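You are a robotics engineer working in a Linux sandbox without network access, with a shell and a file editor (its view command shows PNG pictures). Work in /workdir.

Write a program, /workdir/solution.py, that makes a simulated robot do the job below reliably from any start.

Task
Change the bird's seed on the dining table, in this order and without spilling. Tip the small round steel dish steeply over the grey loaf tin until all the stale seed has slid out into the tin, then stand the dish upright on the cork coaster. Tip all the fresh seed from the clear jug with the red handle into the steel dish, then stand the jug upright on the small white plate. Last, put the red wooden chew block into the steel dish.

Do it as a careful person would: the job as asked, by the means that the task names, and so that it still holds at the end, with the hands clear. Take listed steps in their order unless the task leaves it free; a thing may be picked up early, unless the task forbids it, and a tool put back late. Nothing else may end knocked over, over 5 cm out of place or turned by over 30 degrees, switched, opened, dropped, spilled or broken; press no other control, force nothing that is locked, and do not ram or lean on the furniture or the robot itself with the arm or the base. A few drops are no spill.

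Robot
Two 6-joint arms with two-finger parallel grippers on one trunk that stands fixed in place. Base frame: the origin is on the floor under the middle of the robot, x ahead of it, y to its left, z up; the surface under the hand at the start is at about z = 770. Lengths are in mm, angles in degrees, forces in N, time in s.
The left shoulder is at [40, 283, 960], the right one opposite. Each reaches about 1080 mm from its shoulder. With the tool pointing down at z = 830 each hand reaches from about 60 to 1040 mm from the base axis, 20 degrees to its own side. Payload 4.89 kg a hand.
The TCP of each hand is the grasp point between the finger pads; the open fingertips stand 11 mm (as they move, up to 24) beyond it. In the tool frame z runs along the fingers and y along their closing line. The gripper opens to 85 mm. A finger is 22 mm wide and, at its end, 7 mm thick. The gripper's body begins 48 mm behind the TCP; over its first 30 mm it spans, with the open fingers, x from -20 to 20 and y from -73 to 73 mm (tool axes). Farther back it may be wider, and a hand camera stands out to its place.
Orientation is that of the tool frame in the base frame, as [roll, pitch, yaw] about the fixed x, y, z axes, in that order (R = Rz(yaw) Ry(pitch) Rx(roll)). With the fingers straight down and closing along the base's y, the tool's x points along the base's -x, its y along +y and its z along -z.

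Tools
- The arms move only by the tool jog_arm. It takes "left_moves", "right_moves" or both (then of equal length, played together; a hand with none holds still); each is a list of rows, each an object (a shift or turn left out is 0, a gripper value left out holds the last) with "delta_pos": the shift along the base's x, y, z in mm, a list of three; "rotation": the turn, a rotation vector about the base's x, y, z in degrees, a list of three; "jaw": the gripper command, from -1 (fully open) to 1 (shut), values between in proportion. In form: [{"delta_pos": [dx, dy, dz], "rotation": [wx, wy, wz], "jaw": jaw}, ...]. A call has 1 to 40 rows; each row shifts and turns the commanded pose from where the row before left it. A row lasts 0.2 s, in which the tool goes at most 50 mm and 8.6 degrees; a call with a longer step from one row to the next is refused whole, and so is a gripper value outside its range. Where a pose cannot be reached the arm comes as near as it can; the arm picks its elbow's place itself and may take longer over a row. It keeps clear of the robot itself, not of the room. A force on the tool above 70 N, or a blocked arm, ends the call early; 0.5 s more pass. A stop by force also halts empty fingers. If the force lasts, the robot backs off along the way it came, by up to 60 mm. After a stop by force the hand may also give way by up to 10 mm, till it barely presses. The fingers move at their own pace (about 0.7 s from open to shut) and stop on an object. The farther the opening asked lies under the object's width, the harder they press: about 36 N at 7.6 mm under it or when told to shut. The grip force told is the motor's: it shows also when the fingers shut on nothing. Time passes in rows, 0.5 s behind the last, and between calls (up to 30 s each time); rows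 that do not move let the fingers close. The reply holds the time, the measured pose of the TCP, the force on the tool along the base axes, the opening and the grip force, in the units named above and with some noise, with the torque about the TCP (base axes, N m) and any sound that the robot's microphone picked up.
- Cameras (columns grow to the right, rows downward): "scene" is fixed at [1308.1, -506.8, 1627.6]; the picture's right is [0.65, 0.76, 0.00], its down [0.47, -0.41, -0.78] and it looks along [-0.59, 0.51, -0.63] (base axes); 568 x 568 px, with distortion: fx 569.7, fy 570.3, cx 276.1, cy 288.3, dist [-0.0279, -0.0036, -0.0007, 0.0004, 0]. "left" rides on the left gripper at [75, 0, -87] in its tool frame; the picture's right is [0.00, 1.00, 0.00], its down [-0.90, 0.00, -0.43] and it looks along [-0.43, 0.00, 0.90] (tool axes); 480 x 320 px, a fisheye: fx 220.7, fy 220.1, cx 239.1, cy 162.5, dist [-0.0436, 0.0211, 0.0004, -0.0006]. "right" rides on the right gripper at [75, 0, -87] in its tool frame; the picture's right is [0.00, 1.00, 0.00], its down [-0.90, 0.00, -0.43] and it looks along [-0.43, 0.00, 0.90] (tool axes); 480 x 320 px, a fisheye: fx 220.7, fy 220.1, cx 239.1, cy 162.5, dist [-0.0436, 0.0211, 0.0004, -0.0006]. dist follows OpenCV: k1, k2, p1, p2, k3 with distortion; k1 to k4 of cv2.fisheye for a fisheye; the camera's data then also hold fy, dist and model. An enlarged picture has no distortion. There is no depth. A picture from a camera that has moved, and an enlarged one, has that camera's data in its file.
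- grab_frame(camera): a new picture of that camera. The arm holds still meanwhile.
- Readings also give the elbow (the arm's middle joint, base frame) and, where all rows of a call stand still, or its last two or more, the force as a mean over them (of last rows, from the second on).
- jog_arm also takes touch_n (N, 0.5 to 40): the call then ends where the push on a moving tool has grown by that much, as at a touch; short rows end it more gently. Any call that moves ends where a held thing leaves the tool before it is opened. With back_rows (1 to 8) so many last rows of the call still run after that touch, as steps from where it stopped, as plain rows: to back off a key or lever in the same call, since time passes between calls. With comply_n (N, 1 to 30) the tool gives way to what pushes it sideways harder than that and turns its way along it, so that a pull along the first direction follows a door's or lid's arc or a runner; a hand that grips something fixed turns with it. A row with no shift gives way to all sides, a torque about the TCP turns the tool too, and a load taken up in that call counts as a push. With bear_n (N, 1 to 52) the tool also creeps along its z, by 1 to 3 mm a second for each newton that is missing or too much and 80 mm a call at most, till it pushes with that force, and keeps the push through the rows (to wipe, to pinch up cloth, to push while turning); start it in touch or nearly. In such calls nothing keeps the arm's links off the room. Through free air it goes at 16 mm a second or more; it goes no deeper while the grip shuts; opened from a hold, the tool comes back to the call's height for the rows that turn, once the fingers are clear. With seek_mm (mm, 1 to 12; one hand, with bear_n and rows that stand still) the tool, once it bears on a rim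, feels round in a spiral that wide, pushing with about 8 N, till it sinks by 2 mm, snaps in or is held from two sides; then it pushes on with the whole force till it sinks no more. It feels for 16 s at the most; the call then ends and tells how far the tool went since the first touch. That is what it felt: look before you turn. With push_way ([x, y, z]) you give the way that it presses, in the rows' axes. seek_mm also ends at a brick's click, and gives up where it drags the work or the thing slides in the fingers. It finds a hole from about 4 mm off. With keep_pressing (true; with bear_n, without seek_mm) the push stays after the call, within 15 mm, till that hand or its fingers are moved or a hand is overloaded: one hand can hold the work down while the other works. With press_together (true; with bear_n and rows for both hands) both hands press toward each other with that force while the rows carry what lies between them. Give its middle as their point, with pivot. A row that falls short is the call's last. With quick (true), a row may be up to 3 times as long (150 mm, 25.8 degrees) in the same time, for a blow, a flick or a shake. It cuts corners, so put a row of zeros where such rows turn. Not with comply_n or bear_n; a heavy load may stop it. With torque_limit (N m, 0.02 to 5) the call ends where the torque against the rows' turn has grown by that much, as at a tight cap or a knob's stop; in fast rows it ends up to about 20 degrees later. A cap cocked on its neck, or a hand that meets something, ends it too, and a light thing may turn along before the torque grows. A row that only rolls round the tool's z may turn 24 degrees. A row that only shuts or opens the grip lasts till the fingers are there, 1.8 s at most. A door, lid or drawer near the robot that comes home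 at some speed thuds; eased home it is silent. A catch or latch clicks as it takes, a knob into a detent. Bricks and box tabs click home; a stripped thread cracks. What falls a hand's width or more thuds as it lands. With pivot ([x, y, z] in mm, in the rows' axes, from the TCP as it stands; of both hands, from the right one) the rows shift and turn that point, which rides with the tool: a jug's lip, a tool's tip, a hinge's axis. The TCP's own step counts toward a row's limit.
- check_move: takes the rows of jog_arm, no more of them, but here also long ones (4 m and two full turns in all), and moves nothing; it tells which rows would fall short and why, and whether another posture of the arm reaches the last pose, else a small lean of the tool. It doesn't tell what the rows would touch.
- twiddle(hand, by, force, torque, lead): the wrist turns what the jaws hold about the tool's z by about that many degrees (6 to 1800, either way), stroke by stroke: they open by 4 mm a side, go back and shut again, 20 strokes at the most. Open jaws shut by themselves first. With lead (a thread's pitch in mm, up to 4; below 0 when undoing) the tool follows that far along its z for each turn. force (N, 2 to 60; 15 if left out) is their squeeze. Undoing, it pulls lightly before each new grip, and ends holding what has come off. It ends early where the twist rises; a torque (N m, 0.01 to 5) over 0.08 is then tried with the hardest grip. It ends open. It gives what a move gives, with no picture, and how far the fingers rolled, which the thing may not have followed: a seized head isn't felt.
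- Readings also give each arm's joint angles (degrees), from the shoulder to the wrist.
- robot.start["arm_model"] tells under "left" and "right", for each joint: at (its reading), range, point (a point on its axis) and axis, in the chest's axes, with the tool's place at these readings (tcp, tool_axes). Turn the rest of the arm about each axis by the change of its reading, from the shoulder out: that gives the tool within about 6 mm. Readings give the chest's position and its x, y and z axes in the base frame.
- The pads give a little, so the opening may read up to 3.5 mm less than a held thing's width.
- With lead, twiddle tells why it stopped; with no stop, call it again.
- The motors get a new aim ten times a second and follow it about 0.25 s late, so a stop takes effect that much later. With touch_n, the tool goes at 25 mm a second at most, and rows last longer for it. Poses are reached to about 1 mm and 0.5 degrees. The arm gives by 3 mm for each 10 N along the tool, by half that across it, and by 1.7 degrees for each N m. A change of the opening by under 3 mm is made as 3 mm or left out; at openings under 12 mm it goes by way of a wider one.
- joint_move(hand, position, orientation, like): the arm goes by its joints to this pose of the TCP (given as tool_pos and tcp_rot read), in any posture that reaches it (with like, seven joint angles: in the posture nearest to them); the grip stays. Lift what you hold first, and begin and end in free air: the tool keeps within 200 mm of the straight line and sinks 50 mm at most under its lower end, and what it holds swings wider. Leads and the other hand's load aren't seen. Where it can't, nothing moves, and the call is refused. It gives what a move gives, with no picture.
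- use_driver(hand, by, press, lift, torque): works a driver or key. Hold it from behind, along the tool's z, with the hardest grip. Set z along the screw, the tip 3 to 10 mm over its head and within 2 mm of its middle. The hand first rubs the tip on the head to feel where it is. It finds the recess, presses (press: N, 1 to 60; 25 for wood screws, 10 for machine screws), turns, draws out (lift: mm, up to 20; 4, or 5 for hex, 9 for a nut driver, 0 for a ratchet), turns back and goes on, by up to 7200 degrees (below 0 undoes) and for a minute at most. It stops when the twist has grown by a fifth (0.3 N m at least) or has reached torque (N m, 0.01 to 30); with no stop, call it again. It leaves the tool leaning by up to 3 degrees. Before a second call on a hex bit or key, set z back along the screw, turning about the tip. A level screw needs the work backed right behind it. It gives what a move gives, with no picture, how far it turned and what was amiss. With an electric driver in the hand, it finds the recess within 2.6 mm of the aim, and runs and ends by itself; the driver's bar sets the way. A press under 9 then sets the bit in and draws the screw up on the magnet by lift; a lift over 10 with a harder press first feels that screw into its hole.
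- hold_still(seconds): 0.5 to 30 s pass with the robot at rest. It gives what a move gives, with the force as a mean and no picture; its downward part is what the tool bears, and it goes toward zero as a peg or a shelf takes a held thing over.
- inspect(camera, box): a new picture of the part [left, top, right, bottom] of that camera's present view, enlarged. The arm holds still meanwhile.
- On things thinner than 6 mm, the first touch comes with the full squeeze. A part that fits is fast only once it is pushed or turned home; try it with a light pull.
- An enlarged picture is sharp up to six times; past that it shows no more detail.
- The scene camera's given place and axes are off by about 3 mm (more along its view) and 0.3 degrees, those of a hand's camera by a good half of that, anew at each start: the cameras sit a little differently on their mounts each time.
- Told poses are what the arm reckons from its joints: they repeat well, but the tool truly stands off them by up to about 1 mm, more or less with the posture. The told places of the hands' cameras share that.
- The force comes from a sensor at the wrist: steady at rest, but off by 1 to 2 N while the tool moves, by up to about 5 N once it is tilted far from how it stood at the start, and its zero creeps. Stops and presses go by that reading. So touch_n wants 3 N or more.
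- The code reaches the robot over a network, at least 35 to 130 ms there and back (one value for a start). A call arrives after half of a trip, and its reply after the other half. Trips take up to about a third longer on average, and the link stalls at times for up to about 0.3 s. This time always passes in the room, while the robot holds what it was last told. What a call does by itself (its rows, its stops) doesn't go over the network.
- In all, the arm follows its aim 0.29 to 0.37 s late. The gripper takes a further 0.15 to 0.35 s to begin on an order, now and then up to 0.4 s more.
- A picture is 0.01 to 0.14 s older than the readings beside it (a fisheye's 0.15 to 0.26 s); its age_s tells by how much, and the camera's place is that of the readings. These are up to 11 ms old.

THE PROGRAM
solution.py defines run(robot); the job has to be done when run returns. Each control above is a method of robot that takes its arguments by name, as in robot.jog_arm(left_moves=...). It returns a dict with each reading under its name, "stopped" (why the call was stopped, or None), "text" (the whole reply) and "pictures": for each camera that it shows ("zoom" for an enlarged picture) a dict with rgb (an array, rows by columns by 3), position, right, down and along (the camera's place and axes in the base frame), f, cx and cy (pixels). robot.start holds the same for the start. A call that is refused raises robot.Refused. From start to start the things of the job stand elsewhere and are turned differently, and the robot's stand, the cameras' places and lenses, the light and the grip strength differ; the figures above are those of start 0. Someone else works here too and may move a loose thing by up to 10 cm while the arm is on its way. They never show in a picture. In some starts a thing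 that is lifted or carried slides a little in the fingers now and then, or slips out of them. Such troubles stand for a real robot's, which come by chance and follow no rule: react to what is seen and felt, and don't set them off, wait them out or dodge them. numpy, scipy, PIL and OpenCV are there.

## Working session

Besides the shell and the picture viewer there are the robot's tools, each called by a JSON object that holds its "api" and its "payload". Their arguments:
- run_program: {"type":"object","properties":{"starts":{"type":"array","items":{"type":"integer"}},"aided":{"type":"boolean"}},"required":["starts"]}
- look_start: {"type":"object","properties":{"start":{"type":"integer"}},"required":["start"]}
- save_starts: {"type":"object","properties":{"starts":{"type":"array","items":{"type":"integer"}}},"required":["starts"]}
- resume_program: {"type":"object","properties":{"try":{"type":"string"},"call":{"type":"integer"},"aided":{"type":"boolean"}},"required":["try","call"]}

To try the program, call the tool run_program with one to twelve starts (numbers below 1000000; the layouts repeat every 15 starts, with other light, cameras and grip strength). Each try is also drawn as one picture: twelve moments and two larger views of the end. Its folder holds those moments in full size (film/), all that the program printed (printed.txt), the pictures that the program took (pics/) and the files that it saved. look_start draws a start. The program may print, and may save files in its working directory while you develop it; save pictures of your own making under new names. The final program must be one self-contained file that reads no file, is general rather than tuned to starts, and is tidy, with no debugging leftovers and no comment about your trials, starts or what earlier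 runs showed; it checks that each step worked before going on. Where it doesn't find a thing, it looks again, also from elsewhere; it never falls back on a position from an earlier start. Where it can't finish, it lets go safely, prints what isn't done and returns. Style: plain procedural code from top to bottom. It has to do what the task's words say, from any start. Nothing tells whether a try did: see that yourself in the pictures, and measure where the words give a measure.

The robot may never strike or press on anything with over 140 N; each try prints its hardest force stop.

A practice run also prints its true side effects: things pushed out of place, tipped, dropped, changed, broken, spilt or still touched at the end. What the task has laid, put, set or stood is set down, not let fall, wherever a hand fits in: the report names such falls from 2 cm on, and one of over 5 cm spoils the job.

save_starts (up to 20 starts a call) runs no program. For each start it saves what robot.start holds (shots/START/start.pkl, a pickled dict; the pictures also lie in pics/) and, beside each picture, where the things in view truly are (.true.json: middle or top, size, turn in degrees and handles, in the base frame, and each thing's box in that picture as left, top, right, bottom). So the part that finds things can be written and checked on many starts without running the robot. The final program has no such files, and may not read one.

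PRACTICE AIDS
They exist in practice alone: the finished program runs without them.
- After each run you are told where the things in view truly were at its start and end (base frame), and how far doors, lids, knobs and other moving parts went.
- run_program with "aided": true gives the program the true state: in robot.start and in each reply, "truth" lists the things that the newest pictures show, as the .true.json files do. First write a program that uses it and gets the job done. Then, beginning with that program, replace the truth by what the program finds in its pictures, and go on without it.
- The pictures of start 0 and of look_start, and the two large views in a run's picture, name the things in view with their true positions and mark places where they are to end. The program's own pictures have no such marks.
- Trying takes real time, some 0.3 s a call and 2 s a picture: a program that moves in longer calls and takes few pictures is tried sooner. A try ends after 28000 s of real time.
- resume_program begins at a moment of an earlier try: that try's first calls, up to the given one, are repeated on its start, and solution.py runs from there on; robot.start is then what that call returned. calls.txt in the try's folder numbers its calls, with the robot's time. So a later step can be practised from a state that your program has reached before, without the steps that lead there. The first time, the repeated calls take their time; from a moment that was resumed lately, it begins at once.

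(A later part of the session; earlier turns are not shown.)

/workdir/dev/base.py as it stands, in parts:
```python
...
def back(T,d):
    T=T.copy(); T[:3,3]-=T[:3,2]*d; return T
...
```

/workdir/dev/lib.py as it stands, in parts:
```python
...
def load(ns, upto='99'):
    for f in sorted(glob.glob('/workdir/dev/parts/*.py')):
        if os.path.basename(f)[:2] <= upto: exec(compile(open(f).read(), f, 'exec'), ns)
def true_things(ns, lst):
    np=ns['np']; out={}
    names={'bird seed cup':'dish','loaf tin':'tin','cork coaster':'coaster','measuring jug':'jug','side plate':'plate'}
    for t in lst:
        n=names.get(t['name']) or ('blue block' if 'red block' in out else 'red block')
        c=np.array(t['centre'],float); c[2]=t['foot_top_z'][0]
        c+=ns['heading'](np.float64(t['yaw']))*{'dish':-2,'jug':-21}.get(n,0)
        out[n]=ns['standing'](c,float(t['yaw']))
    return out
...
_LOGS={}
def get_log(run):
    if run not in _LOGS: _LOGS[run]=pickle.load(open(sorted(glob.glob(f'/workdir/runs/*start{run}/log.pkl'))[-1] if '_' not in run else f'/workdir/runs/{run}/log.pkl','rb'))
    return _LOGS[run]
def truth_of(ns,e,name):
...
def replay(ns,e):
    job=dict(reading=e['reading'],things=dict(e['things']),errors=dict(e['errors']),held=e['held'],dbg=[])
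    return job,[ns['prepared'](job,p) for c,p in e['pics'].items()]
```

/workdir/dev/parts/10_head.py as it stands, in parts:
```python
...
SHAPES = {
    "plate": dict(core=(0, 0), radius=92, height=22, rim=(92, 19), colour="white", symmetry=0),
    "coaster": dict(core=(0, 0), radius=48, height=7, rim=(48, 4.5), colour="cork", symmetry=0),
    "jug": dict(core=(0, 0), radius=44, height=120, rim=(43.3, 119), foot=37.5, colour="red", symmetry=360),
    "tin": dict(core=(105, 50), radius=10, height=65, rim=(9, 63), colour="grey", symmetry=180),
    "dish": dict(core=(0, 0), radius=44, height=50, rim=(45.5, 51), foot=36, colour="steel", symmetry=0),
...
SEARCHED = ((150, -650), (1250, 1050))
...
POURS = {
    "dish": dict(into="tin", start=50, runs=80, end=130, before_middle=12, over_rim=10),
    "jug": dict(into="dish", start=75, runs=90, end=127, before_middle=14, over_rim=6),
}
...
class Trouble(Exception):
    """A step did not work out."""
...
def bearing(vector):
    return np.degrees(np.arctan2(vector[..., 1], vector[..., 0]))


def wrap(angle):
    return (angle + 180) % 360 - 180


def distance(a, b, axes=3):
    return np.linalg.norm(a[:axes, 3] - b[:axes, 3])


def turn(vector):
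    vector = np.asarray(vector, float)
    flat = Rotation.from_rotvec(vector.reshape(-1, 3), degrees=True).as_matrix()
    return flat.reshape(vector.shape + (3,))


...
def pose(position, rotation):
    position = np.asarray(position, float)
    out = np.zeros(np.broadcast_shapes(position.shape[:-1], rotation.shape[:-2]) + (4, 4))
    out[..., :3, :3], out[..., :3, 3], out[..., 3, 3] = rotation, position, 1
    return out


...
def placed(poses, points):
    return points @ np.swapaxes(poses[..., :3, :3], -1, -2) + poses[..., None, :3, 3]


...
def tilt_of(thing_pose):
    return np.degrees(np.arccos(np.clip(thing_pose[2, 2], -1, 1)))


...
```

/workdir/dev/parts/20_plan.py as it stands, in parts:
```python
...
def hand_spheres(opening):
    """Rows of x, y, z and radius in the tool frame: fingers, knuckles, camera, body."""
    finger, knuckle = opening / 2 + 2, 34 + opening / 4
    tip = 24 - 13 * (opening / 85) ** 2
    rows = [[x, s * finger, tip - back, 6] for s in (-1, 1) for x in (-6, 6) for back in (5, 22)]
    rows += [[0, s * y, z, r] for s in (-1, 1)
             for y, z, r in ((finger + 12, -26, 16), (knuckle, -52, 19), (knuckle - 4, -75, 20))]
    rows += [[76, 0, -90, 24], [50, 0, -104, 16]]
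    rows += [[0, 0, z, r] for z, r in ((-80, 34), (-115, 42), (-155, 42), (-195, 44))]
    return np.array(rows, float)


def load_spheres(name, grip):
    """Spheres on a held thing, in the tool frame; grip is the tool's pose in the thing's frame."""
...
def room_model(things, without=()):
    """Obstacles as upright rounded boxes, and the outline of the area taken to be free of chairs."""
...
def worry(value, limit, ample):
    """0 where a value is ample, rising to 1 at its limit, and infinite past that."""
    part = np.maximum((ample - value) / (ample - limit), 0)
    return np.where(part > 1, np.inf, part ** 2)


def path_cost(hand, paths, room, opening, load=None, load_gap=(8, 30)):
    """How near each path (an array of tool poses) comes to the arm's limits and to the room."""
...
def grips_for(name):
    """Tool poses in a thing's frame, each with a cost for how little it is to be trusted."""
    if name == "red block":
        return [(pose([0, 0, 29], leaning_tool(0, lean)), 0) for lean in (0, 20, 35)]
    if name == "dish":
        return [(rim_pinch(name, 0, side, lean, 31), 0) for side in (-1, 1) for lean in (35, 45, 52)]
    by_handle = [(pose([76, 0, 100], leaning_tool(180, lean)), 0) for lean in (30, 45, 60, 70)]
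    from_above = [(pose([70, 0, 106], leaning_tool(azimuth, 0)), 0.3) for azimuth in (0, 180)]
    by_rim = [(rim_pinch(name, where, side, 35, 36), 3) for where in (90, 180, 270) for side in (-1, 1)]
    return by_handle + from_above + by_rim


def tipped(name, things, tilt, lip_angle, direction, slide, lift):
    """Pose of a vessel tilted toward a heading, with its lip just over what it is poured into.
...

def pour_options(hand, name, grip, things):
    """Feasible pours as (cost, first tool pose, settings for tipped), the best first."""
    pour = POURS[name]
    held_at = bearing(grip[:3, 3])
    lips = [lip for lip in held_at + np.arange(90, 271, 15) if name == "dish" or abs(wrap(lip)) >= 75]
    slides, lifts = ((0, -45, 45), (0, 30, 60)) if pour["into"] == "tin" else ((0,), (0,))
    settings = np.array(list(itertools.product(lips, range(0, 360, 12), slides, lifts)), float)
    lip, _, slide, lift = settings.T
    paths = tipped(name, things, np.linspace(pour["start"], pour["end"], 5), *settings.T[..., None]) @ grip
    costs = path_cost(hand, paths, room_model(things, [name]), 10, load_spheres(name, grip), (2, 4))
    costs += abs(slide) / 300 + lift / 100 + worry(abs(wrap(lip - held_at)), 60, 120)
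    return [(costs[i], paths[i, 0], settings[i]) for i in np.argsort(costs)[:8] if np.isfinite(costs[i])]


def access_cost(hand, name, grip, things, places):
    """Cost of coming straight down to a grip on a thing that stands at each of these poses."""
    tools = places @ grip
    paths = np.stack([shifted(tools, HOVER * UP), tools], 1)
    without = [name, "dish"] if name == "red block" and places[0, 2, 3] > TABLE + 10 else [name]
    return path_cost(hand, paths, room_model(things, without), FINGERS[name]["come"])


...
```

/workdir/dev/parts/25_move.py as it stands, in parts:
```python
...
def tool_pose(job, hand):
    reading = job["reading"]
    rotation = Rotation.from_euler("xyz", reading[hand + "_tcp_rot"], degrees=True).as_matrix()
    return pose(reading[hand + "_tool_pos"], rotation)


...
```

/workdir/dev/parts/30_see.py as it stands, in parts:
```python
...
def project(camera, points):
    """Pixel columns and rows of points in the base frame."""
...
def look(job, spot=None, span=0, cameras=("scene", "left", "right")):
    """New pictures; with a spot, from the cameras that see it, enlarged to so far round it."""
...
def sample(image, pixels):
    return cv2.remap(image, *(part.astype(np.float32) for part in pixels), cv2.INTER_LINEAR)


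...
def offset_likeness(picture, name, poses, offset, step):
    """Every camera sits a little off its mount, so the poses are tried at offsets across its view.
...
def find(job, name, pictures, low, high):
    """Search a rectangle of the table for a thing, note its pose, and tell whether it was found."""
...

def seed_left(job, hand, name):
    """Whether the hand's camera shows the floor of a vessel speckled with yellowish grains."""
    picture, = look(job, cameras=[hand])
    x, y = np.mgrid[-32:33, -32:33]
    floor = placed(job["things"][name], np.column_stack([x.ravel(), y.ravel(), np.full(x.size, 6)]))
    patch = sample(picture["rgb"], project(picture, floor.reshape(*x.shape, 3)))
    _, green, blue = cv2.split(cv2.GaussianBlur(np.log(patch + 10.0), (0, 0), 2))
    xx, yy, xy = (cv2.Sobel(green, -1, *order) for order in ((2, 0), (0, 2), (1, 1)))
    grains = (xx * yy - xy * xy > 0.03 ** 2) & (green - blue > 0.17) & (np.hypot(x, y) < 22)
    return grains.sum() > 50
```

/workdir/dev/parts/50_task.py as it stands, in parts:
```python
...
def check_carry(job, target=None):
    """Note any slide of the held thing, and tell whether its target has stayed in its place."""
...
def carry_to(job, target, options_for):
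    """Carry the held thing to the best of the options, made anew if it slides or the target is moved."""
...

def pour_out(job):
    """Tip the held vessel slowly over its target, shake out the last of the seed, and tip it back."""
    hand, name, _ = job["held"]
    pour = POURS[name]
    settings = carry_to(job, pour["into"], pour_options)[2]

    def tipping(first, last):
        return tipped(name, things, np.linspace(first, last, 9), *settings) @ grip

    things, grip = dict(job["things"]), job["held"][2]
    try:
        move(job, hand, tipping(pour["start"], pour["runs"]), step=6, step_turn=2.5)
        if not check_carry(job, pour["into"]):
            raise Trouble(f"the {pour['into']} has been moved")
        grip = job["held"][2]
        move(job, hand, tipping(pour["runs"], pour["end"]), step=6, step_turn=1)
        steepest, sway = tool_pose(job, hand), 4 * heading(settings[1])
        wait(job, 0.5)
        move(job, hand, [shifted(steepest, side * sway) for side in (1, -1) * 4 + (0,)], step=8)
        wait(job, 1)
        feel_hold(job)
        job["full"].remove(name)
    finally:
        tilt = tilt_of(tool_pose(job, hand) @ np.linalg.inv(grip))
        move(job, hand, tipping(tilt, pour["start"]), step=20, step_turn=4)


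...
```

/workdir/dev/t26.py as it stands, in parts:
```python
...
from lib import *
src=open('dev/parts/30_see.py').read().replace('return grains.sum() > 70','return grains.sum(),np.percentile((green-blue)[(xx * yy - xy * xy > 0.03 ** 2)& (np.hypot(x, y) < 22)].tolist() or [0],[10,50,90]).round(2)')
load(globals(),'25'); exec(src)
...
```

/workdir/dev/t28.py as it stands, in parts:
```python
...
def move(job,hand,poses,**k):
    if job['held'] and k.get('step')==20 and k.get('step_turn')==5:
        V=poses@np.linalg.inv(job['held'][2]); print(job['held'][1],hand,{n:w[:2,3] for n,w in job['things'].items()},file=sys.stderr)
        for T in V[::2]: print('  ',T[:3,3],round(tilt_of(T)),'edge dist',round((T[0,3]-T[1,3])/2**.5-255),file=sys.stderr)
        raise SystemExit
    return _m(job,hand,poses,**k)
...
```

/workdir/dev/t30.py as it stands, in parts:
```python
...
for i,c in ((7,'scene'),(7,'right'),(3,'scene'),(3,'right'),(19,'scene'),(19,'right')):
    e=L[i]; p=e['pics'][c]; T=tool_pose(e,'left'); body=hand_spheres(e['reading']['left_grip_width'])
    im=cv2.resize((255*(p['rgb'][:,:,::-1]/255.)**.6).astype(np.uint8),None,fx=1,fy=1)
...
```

View /workdir/pics/m.png

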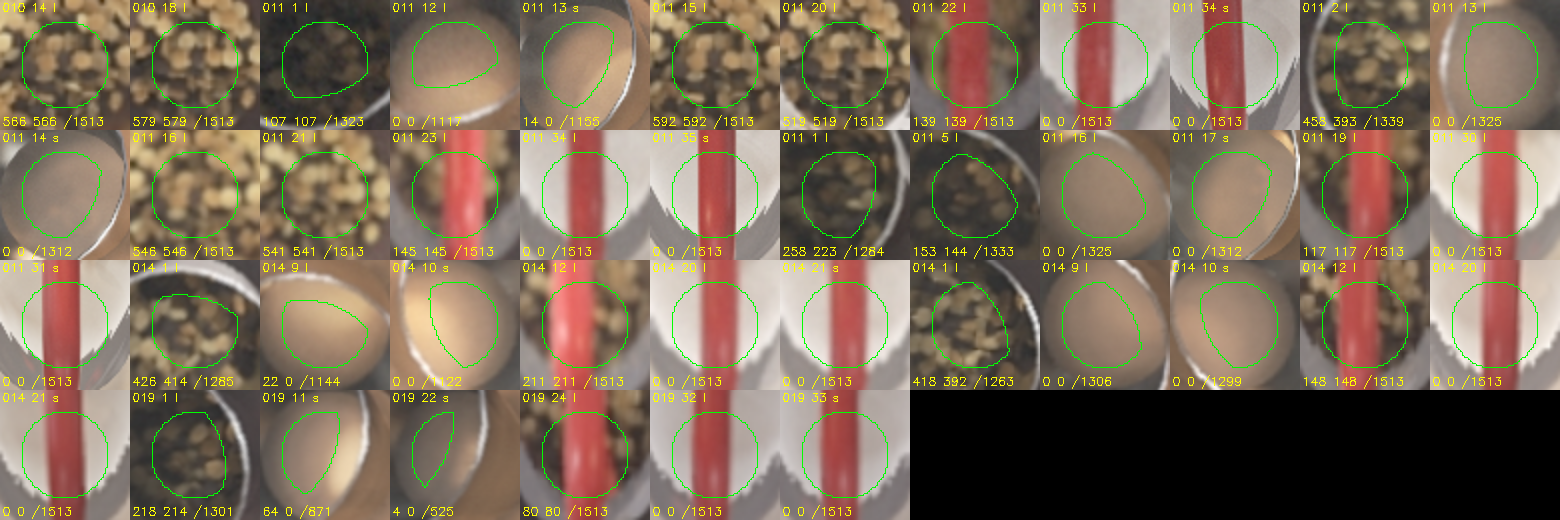

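```bash
cd /workdir && export OMP_NUM_THREADS=1 OPENBLAS_NUM_THREADS=1; grep -h -E "held|plan" runs/019_start112/printed.txt runs/014_start*/printed.txt runs/011_start*/printed.txt | cut -c1-150 | head -70; cat > dev/t33.py <<'EOF'
import sys; sys.path.insert(0,'dev')
from lib import *
load(globals(),'30')
np.set_printoptions(precision=0,suppress=True,linewidth=200)
names={'dish':'bird seed cup','jug':'measuring jug'}
for f in sorted(glob.glob('runs/01[149]*/log.pkl')):
    r=f.split('/')[1]; L=get_log(r); G0=None
    for i,e in enumerate(L):
        if not e['held']: G0=None; continue
        hand,n,G=e['held']
        if n not in names: continue
        if G0 is None: G0=G
        t=[t for t in e['truth'] if t['name']==names[n]]
        if not t: continue
        t=t[0]; tool=tool_pose(e,hand)
        swing,slide=np.array(list(itertools.product(range(-24,25,3),range(-6,25,3))),float).T
        grips=G0@pose(np.outer(slide,(0,0,-1)),turn(np.outer(swing,(0,1,0))))
        poses=tool@np.linalg.inv(grips)
        job,pics=replay(globals(),e)
        per=np.array([offset_likeness(p,n,poses,np.zeros(3),2.5)[0].max(0) for p in pics]); tot=per.sum(0)
        z=np.flatnonzero((swing==0)&(slide==0))[0]; b=np.argmax(tot-0.003*np.hypot(swing,slide)); s0=np.flatnonzero(swing==0); b0=s0[np.argmax((tot-0.003*abs(slide))[s0])]
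        def off(k):
            c=placed(poses[k],np.array([[21 if n=='jug' else 2,0,SHAPES[n]['height']/2]]))[0]; return tool[:3,:3].T@(np.array(t['centre'])-c)
        print(r[:3],i,n,'w',e['reading'][hand+'_grip_width'],'tilt',t['tilt'],round(tilt_of(poses[z])),'off0',off(z),f'base {tot[z]:.2f} best({swing[b]:.0f},{slide[b]:.0f}) +{tot[b]-tot[z]:.2f}',off(b),f'slideonly {slide[b0]:.0f} +{tot[b0]-tot[z]:.2f}',(per[:,b]-per[:,z]).round(2).tolist())
    sys.modules['lib']._LOGS.clear()
EOF
python3 dev/t33.py
```

```text
   t8 plan left grip [39.  4. 43.] lean 53 pour True stop None cpu 25
   4 t61 held dish swing 6 slide 3 w 11.5 left off (tool) [ 4.  2. -1.] tilt 4 6
   8 t113 held dish swing 6 slide 9 w 8.8 left off (tool) [ 4. -0. -4.] tilt 5 6
   t138 plan left grip [39.  4. 43.] lean 53 pour True stop None cpu 20
   17 t194 held dish swing 6 slide 0 w 11.5 left off (tool) [ 5.  1. -3.] tilt 50 47
   t259 plan right grip [ 76.   0. 100.] lean 60 pour True stop None cpu 12
   t368 plan right grip [ 0.  0. 29.] lean 35 pour False stop None cpu 0
   t390 plan right grip [ 0.  0. 29.] lean 35 pour False stop None cpu 0
   t7 plan left grip [40. -4. 50.] lean 53 pour True stop None cpu 34
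   4 t59 held dish change 3.0 w 8.4 off [-1.  1. -1.] tilt 2 3
   t137 plan right grip [ 76.   0. 100.] lean 60 pour True stop None cpu 13
   t245 plan right grip [ 0.  0. 29.] lean 20 pour False stop None cpu 1
   t7 plan left grip [40. -4. 50.] lean 53 pour True stop None cpu 38
   8 t118 held dish change 4.5 w 8.3 off [ 2. -2. -3.] tilt 5 5
   t143 plan left grip [ 76.   0. 100.] lean 60 pour True stop None cpu 1
   19 t216 held jug change 4.5 w 11.7 off [ 6. -1.  1.] tilt 4 4
   t241 plan left grip [ 0.  0. 29.] lean 35 pour False stop None cpu 1
   plan left grip [40.  4. 50.] lean 53 pour True stop None cpu 60
   4 t60 held dish [ 0. -4. -2.] 0.14>0.31 w 8.4 off [-2.  1. -2.] tilt 1 4
   5 t70 held dish [0. 0. 0.] 0.07>0.07 w 6.4 off [ 3. -2. -7.] tilt 48 50
   7 t78 held dish [ 0. -5.  4.] 0.08>0.20 w 6.4 off [ 0.  1. -2.] tilt 77 77
   8 t93 held dish [0. 0. 0.] 0.12>0.12 w 6.4 off [ 1.  2. -1.] tilt 130 130
   9 t106 held dish [0. 0. 0.] 0.17>0.17 w 6.0 off [-0.  1. -2.] tilt 50 50
   10 t114 held dish [2. 0. 0.] 0.04>0.20 w 6.0 off [ 1. -1.  0.] tilt 0 0
   plan right grip [ 70.   0. 106.] lean 0 pour False stop [575.  -0.] cpu 10
   18 t176 held jug [0. 1. 2.] 0.17>0.23 w 12.0 off [ 3. -2.  1.] tilt 0 1
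   19 t186 held jug [0. 0. 0.] 0.16>0.16 w 12.0 off [-2.  4.  1.] tilt 1 0
   plan left grip [ 76.   0. 100.] lean 60 pour True stop None cpu 1
   25 t232 held jug [0. 0. 0.] 0.08>0.08 w 11.6 off [-1.  3.  0.] tilt 0 0
   26 t241 held jug [ 0. -3.  0.] 0.02>0.09 w 11.6 off [2. 4. 3.] tilt 75 73
   28 t248 held jug [0. 0. 0.] 0.10>0.10 w 11.6 off [1. 4. 4.] tilt 92 90
   29 t259 held jug [0. 0. 0.] 0.07>0.07 w 11.6 off [-2.  2.  5.] tilt 130 127
   30 t270 held jug [0. 0. 0.] 0.11>0.11 w 11.6 off [-1.  2.  1.] tilt 75 75
   31 t280 held jug [-2. -3.  0.] 0.04>0.13 w 11.6 off [0. 3. 0.] tilt 4 3
   plan right grip [ 0.  0. 29.] lean 35 pour False stop None cpu 1
   plan left grip [40.  4. 50.] lean 53 pour True stop None cpu 7
   5 t62 held dish [ 0. -2.  2.] 0.16>0.30 w 9.0 off [-3.  1.  1.] tilt 1 2
   6 t71 held dish [ 0. -1. -2.] 0.15>0.28 w 9.0 off [-0. -2.  0.] tilt 51 49
   8 t79 held dish [0. 1. 0.] 0.29>0.31 w 9.0 off [-0. -1.  1.] tilt 82 81
   9 t93 held dish [ 0. -1. -2.] 0.30>0.35 w 8.3 off [-1. -2.  1.] tilt 131 130
   10 t106 held dish [0. 0. 2.] 0.23>0.27 w 8.3 off [-0. -2.  1.] tilt 52 50
   11 t115 held dish [2. 0. 0.] 0.16>0.25 w 8.3 off [-0. -0.  1.] tilt 2 0
   plan left grip [ 70.   0. 106.] lean 0 pour False stop [532. 487.] cpu 13
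   19 t176 held jug [ 2. -4.  0.] 0.14>0.24 w 12.2 off [0. 0. 3.] tilt 0 4
   20 t186 held jug [ 2. -1.  0.] 0.16>0.20 w 12.2 off [-1.  1.  4.] tilt 4 1
   plan left grip [ 76.   0. 100.] lean 60 pour True stop None cpu 1
   26 t232 held jug [0. 0. 0.] 0.15>0.15 w 11.5 off [-3.  5. -0.] tilt 0 0
   27 t241 held jug [0. 0. 0.] 0.12>0.12 w 11.5 off [-5.  1.  4.] tilt 75 75
   29 t247 held jug [0. 0. 0.] 0.17>0.17 w 11.5 off [-5.  0.  4.] tilt 90 90
   30 t258 held jug [ 0. -1.  0.] 0.12>0.14 w 11.5 off [-4. -2.  5.] tilt 127 126
   31 t269 held jug [0. 0. 0.] 0.12>0.12 w 11.5 off [-5.  2.  4.] tilt 76 75
   32 t279 held jug [0. 0. 0.] 0.12>0.12 w 11.5 off [ 1.  7. -1.] tilt 1 0
   plan left grip [ 0.  0. 29.] lean 20 pour False stop None cpu 1
   plan left grip [ 0.  0. 29.] lean 20 pour False stop None cpu 1
   plan left grip [ 0.  0. 29.] lean 20 pour False stop None cpu 1
   plan left grip [ 0.  0. 29.] lean 20 pour False stop None cpu 1
   plan left grip [ 0.  0. 29.] lean 20 pour False stop None cpu 1
   plan left grip [ 0.  0. 29.] lean 20 pour False stop None cpu 1
   plan left grip [ 0.  0. 29.] lean 20 pour False stop None cpu 1
   plan left grip [ 0.  0. 29.] lean 20 pour False stop None cpu 1
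   plan left grip [ 0.  0. 29.] lean 20 pour False stop None cpu 1
   plan left grip [40.  4. 50.] lean 53 pour True stop None cpu 6
   plan left grip [40.  4. 50.] lean 53 pour True stop None cpu 6
   8 t85 held dish [ 0. -3. -2.] -0.02>0.07 w 9.3 off [-1. -1. -1.] tilt 1 3
   9 t94 held dish [ 0. -1. -2.] 0.22>0.30 w 9.3 off [ 0.  1. -3.] tilt 52 49
   11 t102 held dish [0. 0. 0.] 0.24>0.24 w 9.3 off [ 1.  2. -3.] tilt 83 80
   12 t116 held dish [0. 0. 0.] 0.15>0.15 w 9.3 off [ 2.  3. -1.] tilt 133 130
   13 t129 held dish [0. 0. 0.] 0.29>0.29 w 9.3 off [-0.  1. -3.] tilt 53 50
   14 t137 held dish [0. 0. 0.] 0.22>0.22 w 9.3 off [-0. -2. -3.] tilt 3 0
   plan left grip [ 76.   0. 100.] lean 60 pour True stop None cpu 2
011 4 dish w 8.4 tilt 1 0 off0 [ 1. -3.  0.] base 0.15 best(3,-6) +0.16 [ 2. -3.  5.] slideonly -6 +0.04 [0.16]
011 5 dish w 6.4 tilt 48 53 off0 [-2. -4.  7.] base 0.02 best(-3,21) +0.21 [ -4.  -4. -13.] slideonly 21 +0.21 [0.21]
011 6 dish w 6.4 tilt 48 53 off0 [-2. -4.  7.] base 0.49 best(9,6) +0.20 [ 3. -4. -2.] slideonly 6 +0.04 [0.06, 0.16, -0.01]
011 7 dish w 6.4 tilt 77 82 off0 [-2. -3.  7.] base -0.02 best(-3,24) +0.35 [ -5.  -3. -16.] slideonly 18 +0.29 [0.35]
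011 8 dish w 6.4 tilt 130 134 off0 [-3. -4.  7.] base 0.04 best(-3,15) +0.26 [-5. -4. -7.] slideonly 18 +0.23 [0.26]
011 9 dish w 6.0 tilt 50 55 off0 [-2. -3.  7.] base 0.00 best(-3,21) +0.29 [ -4.  -3. -13.] slideonly 21 +0.29 [0.29]
011 10 dish w 6.0 tilt 0 9 off0 [-3. -3.  6.] base -0.01 best(9,3) +0.20 [ 2. -3.  0.] slideonly 9 +0.17 [0.2]
011 11 dish w 6.0 tilt 0 9 off0 [-3. -3.  6.] base 0.29 best(9,9) +0.56 [ 3. -3. -6.] slideonly 9 +0.34 [0.15, 0.14, 0.27]
011 18 jug w 12.0 tilt 0 0 off0 [-0. -0.  0.] base 0.20 best(24,3) +0.21 [ 24.  -0. -18.] slideonly 0 +0.00 [0.21]
011 19 jug w 12.0 tilt 1 1 off0 [-0. -1.  1.] base 0.13 best(24,9) +0.15 [ 26.  -1. -24.] slideonly 0 +0.00 [0.15]
011 25 jug w 11.6 tilt 0 0 off0 [-0.  1.  0.] base 0.12 best(6,6) +0.09 [ 7.  1. -6.] slideonly 6 +0.06 [0.09]
011 26 jug w 11.6 tilt 75 75 off0 [-0.  1.  1.] base 0.13 best(-3,6) +0.07 [-4.  1. -5.] slideonly 6 +0.03 [0.07]
011 27 jug w 11.6 tilt 75 75 off0 [-0.  1.  1.] base 0.96 best(6,0) +0.04 [7. 1. 0.] slideonly 0 +0.00 [-0.18, 0.02, 0.2]
011 28 jug w 11.6 tilt 92 92 off0 [0. 1. 0.] base 0.13 best(3,3) +0.05 [ 4.  1. -3.] slideonly 0 +0.00 [0.05]
011 29 jug w 11.6 tilt 130 129 off0 [0. 1. 0.] base 0.10 best(3,3) +0.04 [ 4.  1. -3.] slideonly 12 +0.04 [0.04]
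011 30 jug w 11.6 tilt 75 77 off0 [-3. -1.  1.] base 0.10 best(0,6) +0.07 [-3. -1. -5.] slideonly 6 +0.07 [0.07]
011 31 jug w 11.6 tilt 4 3 off0 [-10.  -2.   1.] base 0.07 best(6,15) +0.14 [ -1.  -2. -14.] slideonly -3 +0.01 [0.14]
011 32 jug w 11.6 tilt 4 3 off0 [-10.  -2.   1.] base 0.31 best(6,6) +0.58 [-2. -2. -5.] slideonly 0 +0.00 [0.51, 0.1, -0.02]
011 5 dish w 9.0 tilt 1 0 off0 [ 1. -3. -0.] base 0.16 best(3,6) +0.15 [ 3. -3. -7.] slideonly 3 +0.06 [0.15]
011 6 dish w 9.0 tilt 51 51 off0 [ 1. -3.  1.] base 0.15 best(3,3) +0.14 [ 2. -3. -4.] slideonly 3 +0.02 [0.14]
011 7 dish w 9.0 tilt 51 51 off0 [ 1. -3.  1.] base 0.57 best(-3,0) +0.08 [-1. -3.  2.] slideonly 3 +0.02 [0.15, -0.08, 0.0]
011 8 dish w 9.0 tilt 82 82 off0 [ 0. -2.  0.] base 0.19 best(3,3) +0.11 [ 2. -2. -4.] slideonly 3 +0.04 [0.11]
011 9 dish w 8.3 tilt 131 132 off0 [ 1. -3.  0.] base 0.23 best(3,0) +0.10 [ 2. -3. -1.] slideonly 3 +0.02 [0.1]
011 10 dish w 8.3 tilt 52 53 off0 [ 1. -3.  0.] base 0.15 best(3,3) +0.14 [ 2. -3. -4.] slideonly 3 +0.02 [0.14]
011 11 dish w 8.3 tilt 2 3 off0 [ 1. -2.  1.] base 0.15 best(3,3) +0.13 [ 2. -2. -4.] slideonly 6 +0.05 [0.13]
011 12 dish w 8.3 tilt 2 3 off0 [ 1. -2.  1.] base 0.60 best(3,3) +0.06 [ 2. -2. -4.] slideonly 6 +0.04 [-0.08, 0.13, 0.02]
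011 19 jug w 12.2 tilt 0 0 off0 [2. 0. 1.] base 0.18 best(12,18) +0.15 [ 16.   0. -26.] slideonly 3 +0.09 [0.15]
011 20 jug w 12.2 tilt 4 4 off0 [2. 0. 0.] base 0.07 best(12,9) +0.13 [ 14.   0. -18.] slideonly 3 +0.02 [0.13]
011 26 jug w 11.5 tilt 0 0 off0 [ 2. -0. -2.] base 0.20 best(0,18) +0.06 [  2.  -0. -20.] slideonly 18 +0.06 [0.06]
011 27 jug w 11.5 tilt 75 75 off0 [ 2.  0. -3.] base 0.16 best(3,9) +0.05 [  6.   0. -12.] slideonly 12 +0.04 [0.05]
011 28 jug w 11.5 tilt 75 75 off0 [ 2.  0. -3.] base 0.58 best(3,0) +0.11 [ 6.  0. -3.] slideonly 3 +0.09 [-0.0, 0.01, 0.1]
011 29 jug w 11.5 tilt 90 90 off0 [ 2. -0. -2.] base 0.19 best(0,0) +0.00 [ 2. -0. -2.] slideonly 0 +0.00 [0.0]
011 30 jug w 11.5 tilt 127 127 off0 [ 2.  0. -2.] base 0.17 best(3,-3) +0.03 [5. 0. 1.] slideonly -3 +0.01 [0.03]
011 31 jug w 11.5 tilt 76 76 off0 [ 2.  0. -2.] base 0.16 best(3,3) +0.04 [ 6.  0. -6.] slideonly 0 +0.00 [0.04]
011 32 jug w 11.5 tilt 1 1 off0 [ 1.  0. -3.] base 0.17 best(3,3) +0.05 [ 5.  0. -6.] slideonly -3 +0.01 [0.05]
011 33 jug w 11.5 tilt 1 1 off0 [ 1.  0. -3.] base 0.97 best(3,6) +0.04 [ 5.  0. -9.] slideonly -3 +0.01 [0.03, 0.03, -0.02]
011 8 dish w 9.3 tilt 1 0 off0 [ 0. -3.  0.] base 0.04 best(3,-3) +0.10 [ 1. -3.  2.] slideonly 0 +0.00 [0.1]
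011 9 dish w 9.3 tilt 52 53 off0 [-0. -3.  1.] base 0.13 best(3,-3) +0.18 [ 1. -3.  3.] slideonly -6 +0.03 [0.18]
011 10 dish w 9.3 tilt 52 53 off0 [-0. -3.  1.] base 0.55 best(3,3) +0.19 [ 1. -3. -3.] slideonly 3 +0.12 [-0.05, 0.1, 0.14]
011 11 dish w 9.3 tilt 83 84 off0 [-1. -3.  1.] base 0.07 best(3,-3) +0.20 [ 0. -3.  3.] slideonly -6 +0.07 [0.2]
011 12 dish w 9.3 tilt 133 134 off0 [-1. -3.  1.] base 0.05 best(3,0) +0.15 [ 0. -3. -1.] slideonly -6 +0.05 [0.15]
011 13 dish w 9.3 tilt 53 54 off0 [-0. -3.  1.] base 0.13 best(3,-3) +0.18 [ 1. -3.  2.] slideonly -6 +0.03 [0.18]
011 14 dish w 9.3 tilt 3 4 off0 [ 0. -3.  1.] base 0.11 best(3,-3) +0.13 [ 1. -3.  3.] slideonly 0 +0.00 [0.13]
011 15 dish w 9.3 tilt 3 4 off0 [ 0. -3.  1.] base 0.61 best(3,3) +0.14 [ 2. -3. -3.] slideonly 3 +0.10 [-0.05, 0.08, 0.11]
011 22 jug w 11.6 tilt 1 0 off0 [ 0. -3. -1.] base 0.13 best(3,-3) +0.05 [ 4. -3.  2.] slideonly 3 +0.02 [0.05]
011 23 jug w 11.6 tilt 77 77 off0 [-1. -2. -1.] base 0.10 best(6,12) +0.08 [  8.  -2. -13.] slideonly 12 +0.05 [0.08]
011 24 jug w 11.6 tilt 77 77 off0 [-1. -2. -1.] base 0.47 best(3,0) +0.12 [ 3. -2. -1.] slideonly 0 +0.00 [0.04, 0.05, 0.03]
011 25 jug w 11.6 tilt 93 92 off0 [-0. -2. -1.] base 0.13 best(3,3) +0.04 [ 3. -2. -4.] slideonly 15 +0.07 [0.04]
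011 26 jug w 11.6 tilt 130 130 off0 [-1. -2. -1.] base 0.16 best(3,3) +0.02 [ 2. -2. -5.] slideonly -3 +0.01 [0.02]
011 27 jug w 11.6 tilt 78 78 off0 [-1. -2. -1.] base 0.11 best(3,0) +0.04 [ 3. -2. -2.] slideonly 15 +0.05 [0.04]
011 28 jug w 11.6 tilt 3 3 off0 [ 0. -3. -2.] base 0.16 best(3,0) +0.05 [ 4. -3. -2.] slideonly 0 +0.00 [0.05]
011 29 jug w 11.6 tilt 3 3 off0 [ 0. -3. -1.] base 0.60 best(0,0) +0.00 [ 0. -3. -1.] slideonly 0 +0.00 [0.0, 0.0, 0.0]
014 4 dish w 8.4 tilt 2 0 off0 [1. 2. 1.] base 0.71 best(3,0) +0.22 [ 2.  2. -1.] slideonly 3 +0.08 [0.01, 0.19, 0.02]
014 5 dish w 8.4 tilt 52 52 off0 [ 1.  2. -0.] base 0.32 best(3,0) +0.20 [ 2.  2. -1.] slideonly -3 +0.03 [-0.05, 0.15, 0.1]
014 6 dish w 8.4 tilt 82 82 off0 [1. 2. 1.] base 0.20 best(3,0) +0.04 [ 2.  2. -0.] slideonly 0 +0.00 [-0.02, 0.1, -0.05]
014 7 dish w 8.4 tilt 52 52 off0 [1. 2. 1.] base 0.31 best(3,0) +0.18 [ 2.  2. -0.] slideonly 0 +0.00 [-0.07, 0.15, 0.1]
014 8 dish w 8.4 tilt 2 3 off0 [-0.  2.  1.] base 0.70 best(3,-3) +0.11 [1. 2. 3.] slideonly 3 +0.05 [0.07, 0.07, -0.03]
014 15 jug w 11.6 tilt 0 0 off0 [-2.  1.  2.] base 1.18 best(0,0) +0.00 [-2.  1.  2.] slideonly 0 +0.00 [0.0, 0.0, 0.0]
014 16 jug w 11.6 tilt 75 75 off0 [-2.  2.  2.] base 0.77 best(0,0) +0.00 [-2.  2.  2.] slideonly 0 +0.00 [0.0, 0.0, 0.0]
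014 17 jug w 11.6 tilt 90 90 off0 [-2.  1.  2.] base 0.56 best(3,3) +0.04 [ 1.  1. -1.] slideonly 0 +0.00 [-0.02, -0.0, 0.06]
014 18 jug w 11.6 tilt 75 75 off0 [-2.  1.  2.] base 0.80 best(0,0) +0.00 [-2.  1.  2.] slideonly 0 +0.00 [0.0, 0.0, 0.0]
014 19 jug w 11.6 tilt 0 0 off0 [-2.  1.  2.] base 0.75 best(0,0) +0.00 [-2.  1.  2.] slideonly 0 +0.00 [0.0, 0.0, 0.0]
014 4 dish w 8.8 tilt 1 0 off0 [-0.  4.  2.] base 0.65 best(3,3) +0.07 [ 1.  4. -2.] slideonly 3 +0.05 [0.0, 0.09, -0.02]
014 5 dish w 8.8 tilt 50 50 off0 [0. 3. 2.] base 0.53 best(0,3) +0.04 [ 0.  3. -1.] slideonly 3 +0.04 [-0.02, 0.05, 0.0]
014 6 dish w 8.8 tilt 80 80 off0 [-1.  2.  2.] base 0.31 best(0,3) +0.05 [-1.  2. -1.] slideonly 3 +0.05 [-0.0, 0.06, -0.01]
014 7 dish w 8.8 tilt 50 50 off0 [0. 3. 2.] base 0.51 best(0,3) +0.04 [ 0.  3. -1.] slideonly 3 +0.04 [-0.02, 0.05, 0.01]
014 8 dish w 8.3 tilt 5 0 off0 [-0.  4.  5.] base 0.47 best(3,9) +0.32 [ 1.  4. -5.] slideonly 9 +0.24 [0.09, 0.16, 0.06]
014 15 jug w 11.7 tilt 0 0 off0 [-3.  1.  3.] base 1.10 best(0,0) +0.00 [-3.  1.  3.] slideonly 0 +0.00 [0.0, 0.0, 0.0]
014 16 jug w 11.7 tilt 77 75 off0 [-1.  1.  2.] base 0.72 best(-3,0) +0.06 [-4.  1.  3.] slideonly -3 +0.04 [0.08, -0.02, 0.0]
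014 17 jug w 11.7 tilt 92 90 off0 [0. 1. 3.] base 0.74 best(-3,6) +0.07 [-4.  1. -3.] slideonly 3 +0.04 [0.07, -0.0, 0.0]
014 18 jug w 11.7 tilt 77 75 off0 [-0.  1.  3.] base 0.80 best(0,3) +0.04 [-0.  1. -0.] slideonly 3 +0.04 [0.02, -0.01, 0.03]
014 19 jug w 11.7 tilt 4 1 off0 [2. 2. 4.] base 0.74 best(-3,0) +0.27 [-2.  2.  5.] slideonly 6 +0.08 [0.19, -0.02, 0.11]
019 4 dish w 11.5 tilt 4 1 off0 [ 3. -0. -2.] base 0.47 best(6,-3) +0.25 [ 4. -0. -0.] slideonly 0 +0.00 [0.07, 0.19, -0.0]
019 5 dish w 11.2 tilt 53 54 off0 [ 2. -1. -1.] base 0.44 best(6,0) +0.20 [ 4. -1. -2.] slideonly 0 +0.00 [0.02, 0.21, -0.03]
019 6 dish w 11.2 tilt 82 84 off0 [ 2. -1. -0.] base 0.16 best(6,-3) +0.36 [ 4. -1.  1.] slideonly 0 +0.00 [0.1, 0.25, 0.01]
019 7 dish w 10.8 tilt 52 54 off0 [ 2. -2. -0.] base 0.44 best(6,0) +0.21 [ 4. -2. -2.] slideonly 0 +0.00 [0.03, 0.17, 0.01]
019 8 dish w 8.8 tilt 5 6 off0 [-0. -2.  5.] base 0.11 best(12,3) +0.55 [ 4. -2. -1.] slideonly 9 +0.15 [0.1, 0.17, 0.28]
019 9 dish w 8.8 tilt 2 12 off0 [-2. -2.  5.] base 0.07 best(9,6) +0.54 [ 2. -2. -3.] slideonly 9 +0.13 [0.05, 0.23, 0.26]
019 16 dish w 11.5 tilt 4 0 off0 [ 2. -1. -1.] base 0.60 best(6,-3) +0.15 [ 4. -1.  0.] slideonly 0 +0.00 [0.04, 0.11, 0.01]
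019 17 dish w 11.5 tilt 50 50 off0 [ 3. -1. -1.] base 0.41 best(6,0) +0.23 [ 5. -1. -3.] slideonly -3 +0.02 [0.01, 0.22, -0.0]
019 18 dish w 11.5 tilt 83 83 off0 [ 2. -1. -1.] base 0.21 best(6,-3) +0.32 [ 4. -1.  1.] slideonly 3 +0.06 [0.06, 0.26, -0.0]
019 19 dish w 10.1 tilt 52 54 off0 [ 1. -2.  2.] base 0.43 best(6,3) +0.30 [ 3. -2. -3.] slideonly 3 +0.03 [0.04, 0.2, 0.05]
019 20 dish w 9.2 tilt 3 6 off0 [ 0. -2.  4.] base 0.19 best(9,6) +0.43 [ 4. -2. -4.] slideonly 6 +0.07 [0.05, 0.15, 0.22]
019 27 jug w 11.5 tilt 0 0 off0 [-2.  1.  2.] base 1.18 best(0,-3) +0.09 [-2.  1.  5.] slideonly -3 +0.09 [0.05, 0.03, 0.02]
019 28 jug w 11.5 tilt 75 75 off0 [-3. -0.  2.] base 0.57 best(3,3) +0.04 [ 1. -0. -1.] slideonly -3 +0.01 [0.01, 0.02, 0.02]
019 29 jug w 11.5 tilt 89 89 off0 [-3. -0.  2.] base 0.70 best(0,0) +0.00 [-3. -0.  2.] slideonly 0 +0.00 [0.0, 0.0, 0.0]
019 30 jug w 11.5 tilt 75 75 off0 [-3. -1.  2.] base 0.53 best(3,3) +0.07 [ 1. -1. -1.] slideonly 0 +0.00 [0.02, 0.02, 0.02]
019 31 jug w 11.5 tilt 0 0 off0 [-2.  0.  2.] base 0.76 best(3,3) +0.05 [ 1.  0. -1.] slideonly -3 +0.02 [-0.02, 0.0, 0.06]
```

```bash
cd /workdir && export OMP_NUM_THREADS=1 OPENBLAS_NUM_THREADS=1; cp -r dev/parts dev/parts_v3; python3 - <<'EOF'
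import re
p='dev/parts/20_plan.py'; s=open(p).read()
s=s.replace("rows += [[76, 0, -90, 24], [50, 0, -104, 16]]","rows += [[76, 0, -90, 24], [50, 0, -104, 16], [-40, 0, -112, 26]]")
old=s[s.index("def pour_options"):s.index("def access_cost")]
new='''def pour_options(hand, name, grip, things, begun=None):
    """Feasible pours as (cost, first tool pose, settings for tipped), the best first.

    Given the settings of a pour that has begun, only those close to them are tried.
    """
    pour = POURS[name]
    held_at = bearing(grip[:3, 3])
    lips = [lip for lip in held_at + np.arange(90, 271, 15) if name == "dish" or abs(wrap(lip)) >= 75]
    directions = range(0, 360, 12)
    slides, lifts = ((0, -45, 45), (0, 30, 60)) if pour["into"] == "tin" else ((0,), (0,))
    if begun is not None:
        (lips, directions), slides = begun[:2, None] + np.arange(-12, 13, 4), begun[2:3]
    settings = np.array(list(itertools.product(lips, directions, slides, lifts)), float)
    lip, _, slide, lift = settings.T
    paths = tipped(name, things, np.linspace(pour["start"], pour["end"], 5), *settings.T[..., None]) @ grip
    costs = path_cost(hand, paths, room_model(things, [name]), 10, load_spheres(name, grip), (2, 4))
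    costs += abs(slide) / 300 + lift / 100 + worry(abs(wrap(lip - held_at)), 60, 120)
    if begun is not None:
        costs += abs(settings - begun)[:, :2].sum(1) / 30
    return [(costs[i], paths[i, 0], settings[i]) for i in np.argsort(costs)[:8] if np.isfinite(costs[i])]


'''
s=s.replace(old,new); open(p,'w').write(s)

p='dev/parts/50_task.py'; s=open(p).read()
old=s[s.index("def pour_out"):s.index("        steepest, sway")]
new='''def fitted_pour(job, things, settings):
    """The grip as last seen, and the settings of the pour, changed as far as that grip needs it."""
    hand, name, grip = job["held"]
    options = pour_options(hand, name, grip, things, settings)
    if not options:
        raise Trouble(f"there is no room to tip the {name} over")
    return grip, options[0][2]


def pour_out(job):
    """Tip the held vessel slowly over its target, shake out the last of the seed, and tip it back."""
    hand, name, _ = job["held"]
    pour = POURS[name]
    settings = carry_to(job, pour["into"], pour_options)[2]

    def tipping(first, last):
        return tipped(name, things, np.linspace(first, last, 9), *settings) @ grip

    things = dict(job["things"])
    grip, settings = fitted_pour(job, things, settings)
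    try:
        move(job, hand, tipping(pour["start"], pour["runs"]), step=6, step_turn=2.5)
        if not check_carry(job, pour["into"]):
            raise Trouble(f"the {pour['into']} has been moved")
        grip, settings = fitted_pour(job, things, settings)
        move(job, hand, tipping(pour["runs"], pour["end"]), step=6, step_turn=1)
'''
s=s.replace(old,new); open(p,'w').write(s)

p='dev/parts/30_see.py'; s=open(p).read()
old=s[s.index("def seed_left"):]
new='''def seed_left(job, hand, name):
    """Whether the hand's camera shows the floor of a vessel speckled with yellowish grains."""
    picture, = look(job, cameras=[hand])
    where, (x, y) = job["things"][name], np.mgrid[-32:33, -32:33]
    floor = np.dstack([x, y, np.full(x.shape, 6)])
    patch = sample(picture["rgb"], project(picture, placed(where, floor)))
    _, green, blue = cv2.split(cv2.GaussianBlur(np.log(patch + 10.0), (0, 0), 2))
    xx, yy, xy = (cv2.Sobel(green, -1, *order) for order in ((2, 0), (0, 2), (1, 1)))
    grains = (xx * yy - xy * xy > 0.03 ** 2) & (green - blue > 0.17) & (np.hypot(x, y) < 22)
    if name == "dish":
        sight = placed(np.linalg.inv(where), picture["position"][None]) - floor
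        at_rim = floor + sight * (SHAPES[name]["height"] - 6) / sight[..., 2:]
        grains &= np.linalg.norm(at_rim[..., :2], axis=-1) < 34
    return grains.sum() > 50
'''
s=s.replace(old,new); open(p,'w').write(s)
EOF
cat > dev/t34.py <<'EOF'
import sys; sys.path.insert(0,'dev')
from lib import *
load(globals(),'30')
_ref=refine
def refine(*a):
    r=_ref(*a); FITS.append(r); return r
for f in sorted(glob.glob('runs/01[149]*/log.pkl')):
    r=f.split('/')[1]; L=get_log(r)
    for i,e in enumerate(L):
        if e['tag']!='survey': continue
        job,pics=replay(globals(),e); out=[]
        for n in ('coaster','jug','dish','plate','red block'):
            T=truth_of(globals(),e,n); FITS=[]
            if T is None: continue
            find(job,n,pics,*SEARCHED)
            good=max([x[0] for x in FITS if distance(x[1],T,2)<15],default=-1); bad=max([x[0] for x in FITS if distance(x[1],T,2)>=15],default=-1)
            out.append(f'{n} {good:.2f}/{bad:.2f}')
        print(r,i,len(pics),'z' if 'dist' not in pics[0] else '',' | '.join(out),flush=True)
    sys.modules['lib']._LOGS.clear()
EOF
timeout 560 python3 dev/t34.py
```

```text
011_start44 0 3  coaster 1.52/-0.09 | jug 0.85/0.08 | dish 0.63/0.09 | plate 2.10/-0.03 | red block 1.88/0.11
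011_start44 14 3  coaster 0.37/0.03 | jug 0.73/0.34 | dish 0.58/0.08 | plate 2.11/0.02 | red block 1.90/0.13
011_start44 21 3  coaster 0.39/0.04 | jug 0.95/0.43 | dish 0.71/0.07 | plate 2.11/-0.01 | red block 1.84/0.09
011_start44 35 3  coaster 0.48/0.03 | jug 0.68/0.09 | dish 0.70/0.05 | plate 1.81/0.02 | red block 1.92/0.05
011_start44 41 3  coaster 0.38/0.03 | jug 0.71/0.09 | dish 0.64/0.06 | plate 1.79/0.00 | red block 0.77/0.06
011_start44 42 3  coaster 0.44/0.05 | jug 1.74/0.26 | dish 0.52/0.04 | plate 1.76/0.01 | red block 0.99/0.09
011_start47 0 3  coaster 1.29/-0.17 | jug 0.58/0.01 | dish 0.46/0.10 | plate 2.11/-1.00 | red block 1.62/0.05
011_start47 1 3  coaster 1.50/0.07 | jug 1.24/-1.00 | dish 0.49/0.01 | plate 2.16/-0.04 | red block 2.06/0.13
011_start47 15 3  coaster 0.57/0.04 | jug 0.57/0.02 | dish 0.61/-0.02 | plate 2.12/0.05 | red block 1.57/0.10
011_start47 22 3  coaster 0.56/0.04 | jug 1.06/0.26 | dish 0.75/-0.00 | plate 2.12/0.05 | red block 1.56/0.09
011_start47 36 3  coaster 0.59/0.04 | jug 0.42/0.02 | dish 0.69/-0.01 | plate 1.88/0.05 | red block 1.61/0.09
011_start47 40 3  coaster 0.59/0.03 | jug 0.42/0.02 | dish 0.70/0.03 | plate 1.87/0.05 | red block 1.63/0.09
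011_start47 41 3  coaster 0.62/0.08 | jug 1.00/0.43 | dish 0.80/0.02 | plate 1.98/0.01 | red block 2.09/0.14
011_start47 45 3  coaster 0.58/0.04 | jug 0.39/0.01 | dish 0.63/0.00 | plate 1.87/0.04 | red block 1.63/0.05
011_start47 46 3  coaster 0.63/0.05 | jug 0.92/0.03 | dish 0.74/0.03 | plate 1.97/0.01 | red block 2.08/0.14
011_start47 50 3  coaster 0.59/0.04 | jug 0.41/0.02 | dish 0.64/-0.00 | plate 1.87/0.04 | red block 1.62/0.05
011_start47 51 3  coaster 0.65/0.07 | jug 0.99/0.07 | dish 0.81/0.05 | plate 1.96/0.01 | red block 2.09/0.14
011_start47 55 3  coaster 0.59/0.04 | jug 0.38/0.00 | dish 0.76/-0.01 | plate 1.86/0.04 | red block 1.60/0.09
011_start47 56 3  coaster 0.64/0.08 | jug 0.98/0.07 | dish 0.86/0.06 | plate 1.94/0.01 | red block 2.09/0.14
011_start47 60 3  coaster 0.61/0.04 | jug 0.38/0.02 | dish 0.64/0.01 | plate 1.88/0.04 | red block 1.61/0.05
011_start47 61 3  coaster 0.65/0.07 | jug 1.04/0.07 | dish 0.85/0.03 | plate 1.96/0.01 | red block 2.09/0.14
011_start47 65 3  coaster 0.59/0.04 | jug 0.38/0.02 | dish 0.70/-0.00 | plate 1.87/0.04 | red block 1.62/0.09
011_start47 66 3  coaster 0.65/0.08 | jug 1.03/0.08 | dish 0.86/0.03 | plate 1.96/0.01 | red block 2.10/0.14
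011_start47 70 3  coaster 0.60/0.04 | jug 0.39/0.02 | dish 0.73/-0.01 | plate 1.90/0.04 | red block 1.62/0.09
011_start47 71 3  coaster 0.64/0.07 | jug 0.99/0.04 | dish 0.82/0.04 | plate 1.93/0.01 | red block 2.06/0.14
011_start47 75 3  coaster 0.58/0.04 | jug 0.37/0.01 | dish 0.64/0.00 | plate 1.87/0.04 | red block 1.66/0.09
011_start47 76 3  coaster 0.62/0.08 | jug 0.99/0.09 | dish 0.81/0.04 | plate 1.92/0.01 | red block 2.09/0.14
011_start47 82 3  coaster 0.61/0.04 | jug 0.41/0.01 | dish 0.80/-0.01 | plate 1.89/0.04 | red block 0.71/0.09
011_start47 83 3  coaster 0.64/0.07 | jug 1.02/0.45 | dish 0.78/0.06 | plate 1.95/0.01 | red block 0.78/0.14
011_start47 84 3  coaster 0.60/0.04 | jug 0.31/0.32 | dish 0.44/0.13 | plate 0.66/0.04 | red block 0.81/0.14
011_start51 0 3  coaster 1.87/-0.10 | jug 1.15/0.59 | dish 0.61/0.06 | plate 2.01/0.04 | red block 1.79/0.05
011_start51 4 3  coaster 1.87/0.03 | jug 1.12/0.42 | dish 0.55/0.06 | plate 2.01/0.05 | red block 1.77/0.03
011_start51 18 3  coaster 0.47/0.04 | jug 1.14/0.51 | dish 0.86/0.07 | plate 2.02/0.06 | red block 1.80/0.04
011_start51 32 3  coaster 0.21/0.04 | jug 0.36/0.08 | dish 0.67/0.05 | plate 1.69/0.04 | red block 1.82/0.05
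011_start51 33 3  coaster 0.73/0.07 | jug 1.35/0.04 | dish 0.35/0.16 | plate 1.68/0.01 | red block 2.20/0.04
011_start51 39 3  coaster 0.44/0.04 | jug 0.29/0.07 | dish 0.63/0.05 | plate 1.70/0.06 | red block 0.52/0.06
011_start51 40 3  coaster 0.91/0.07 | jug 1.35/0.04 | dish 0.43/0.13 | plate 1.66/0.01 | red block 0.62/0.06
011_start51 41 3  coaster 0.79/0.04 | jug 0.20/0.08 | dish 0.94/0.18 | plate 0.51/0.06 | red block 1.39/0.07
014_start48 0 3  coaster 1.61/-0.10 | jug 0.88/0.34 | dish 0.52/-0.01 | plate 2.13/-1.00 | red block 1.78/0.16
014_start48 11 3  coaster 0.52/0.07 | jug 0.91/0.35 | dish 0.83/0.01 | plate 2.12/-0.08 | red block 1.80/0.05
014_start48 22 3  coaster 0.48/0.07 | jug 0.41/0.08 | dish 0.72/0.01 | plate 1.90/-0.00 | red block 1.85/0.08
014_start48 29 3  coaster 0.50/0.07 | jug 0.40/0.08 | dish 0.82/0.02 | plate 1.90/0.00 | red block 0.35/0.07
014_start58 0 3  coaster 1.48/-0.08 | jug 1.02/0.44 | dish 0.58/0.08 | plate 2.13/-1.00 | red block 1.63/0.11
014_start58 11 3  coaster 0.39/0.04 | jug 0.99/0.37 | dish 0.67/0.09 | plate 2.13/-1.00 | red block 1.70/0.10
014_start58 22 3  coaster 0.46/0.06 | jug 0.59/0.26 | dish 0.73/0.08 | plate 1.89/-0.07 | red block 1.88/0.09
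014_start58 29 3  coaster 0.48/0.06 | jug 0.60/0.27 | dish 0.64/0.09 | plate 1.88/-0.07 | red block 0.82/0.08
019_start112 0 3  coaster 1.38/-0.08 | jug 0.99/0.11 | dish 0.62/0.04 | plate 2.16/-1.00 | red block 1.45/0.10
019_start112 12 3  coaster 0.32/0.08 | jug 0.90/0.42 | dish 0.69/0.04 | plate 2.15/-1.00 | red block 1.43/0.12
019_start112 23 3  coaster 0.22/0.07 | jug 0.92/0.46 | dish 0.70/0.06 | plate 2.15/-1.00 | red block 1.47/0.10
019_start112 34 3  coaster 0.39/0.03 | jug 0.28/-0.00 | dish 0.81/0.04 | plate 1.92/-0.05 | red block 1.42/0.07
019_start112 37 3  coaster 0.38/0.04 | jug 0.30/-0.00 | dish 0.78/0.03 | plate 1.89/-0.07 | red block 1.60/0.06
019_start112 44 3  coaster 0.47/0.03 | jug 0.29/-0.00 | dish 0.82/0.02 | plate 1.91/-0.07 | red block 0.80/0.08
```

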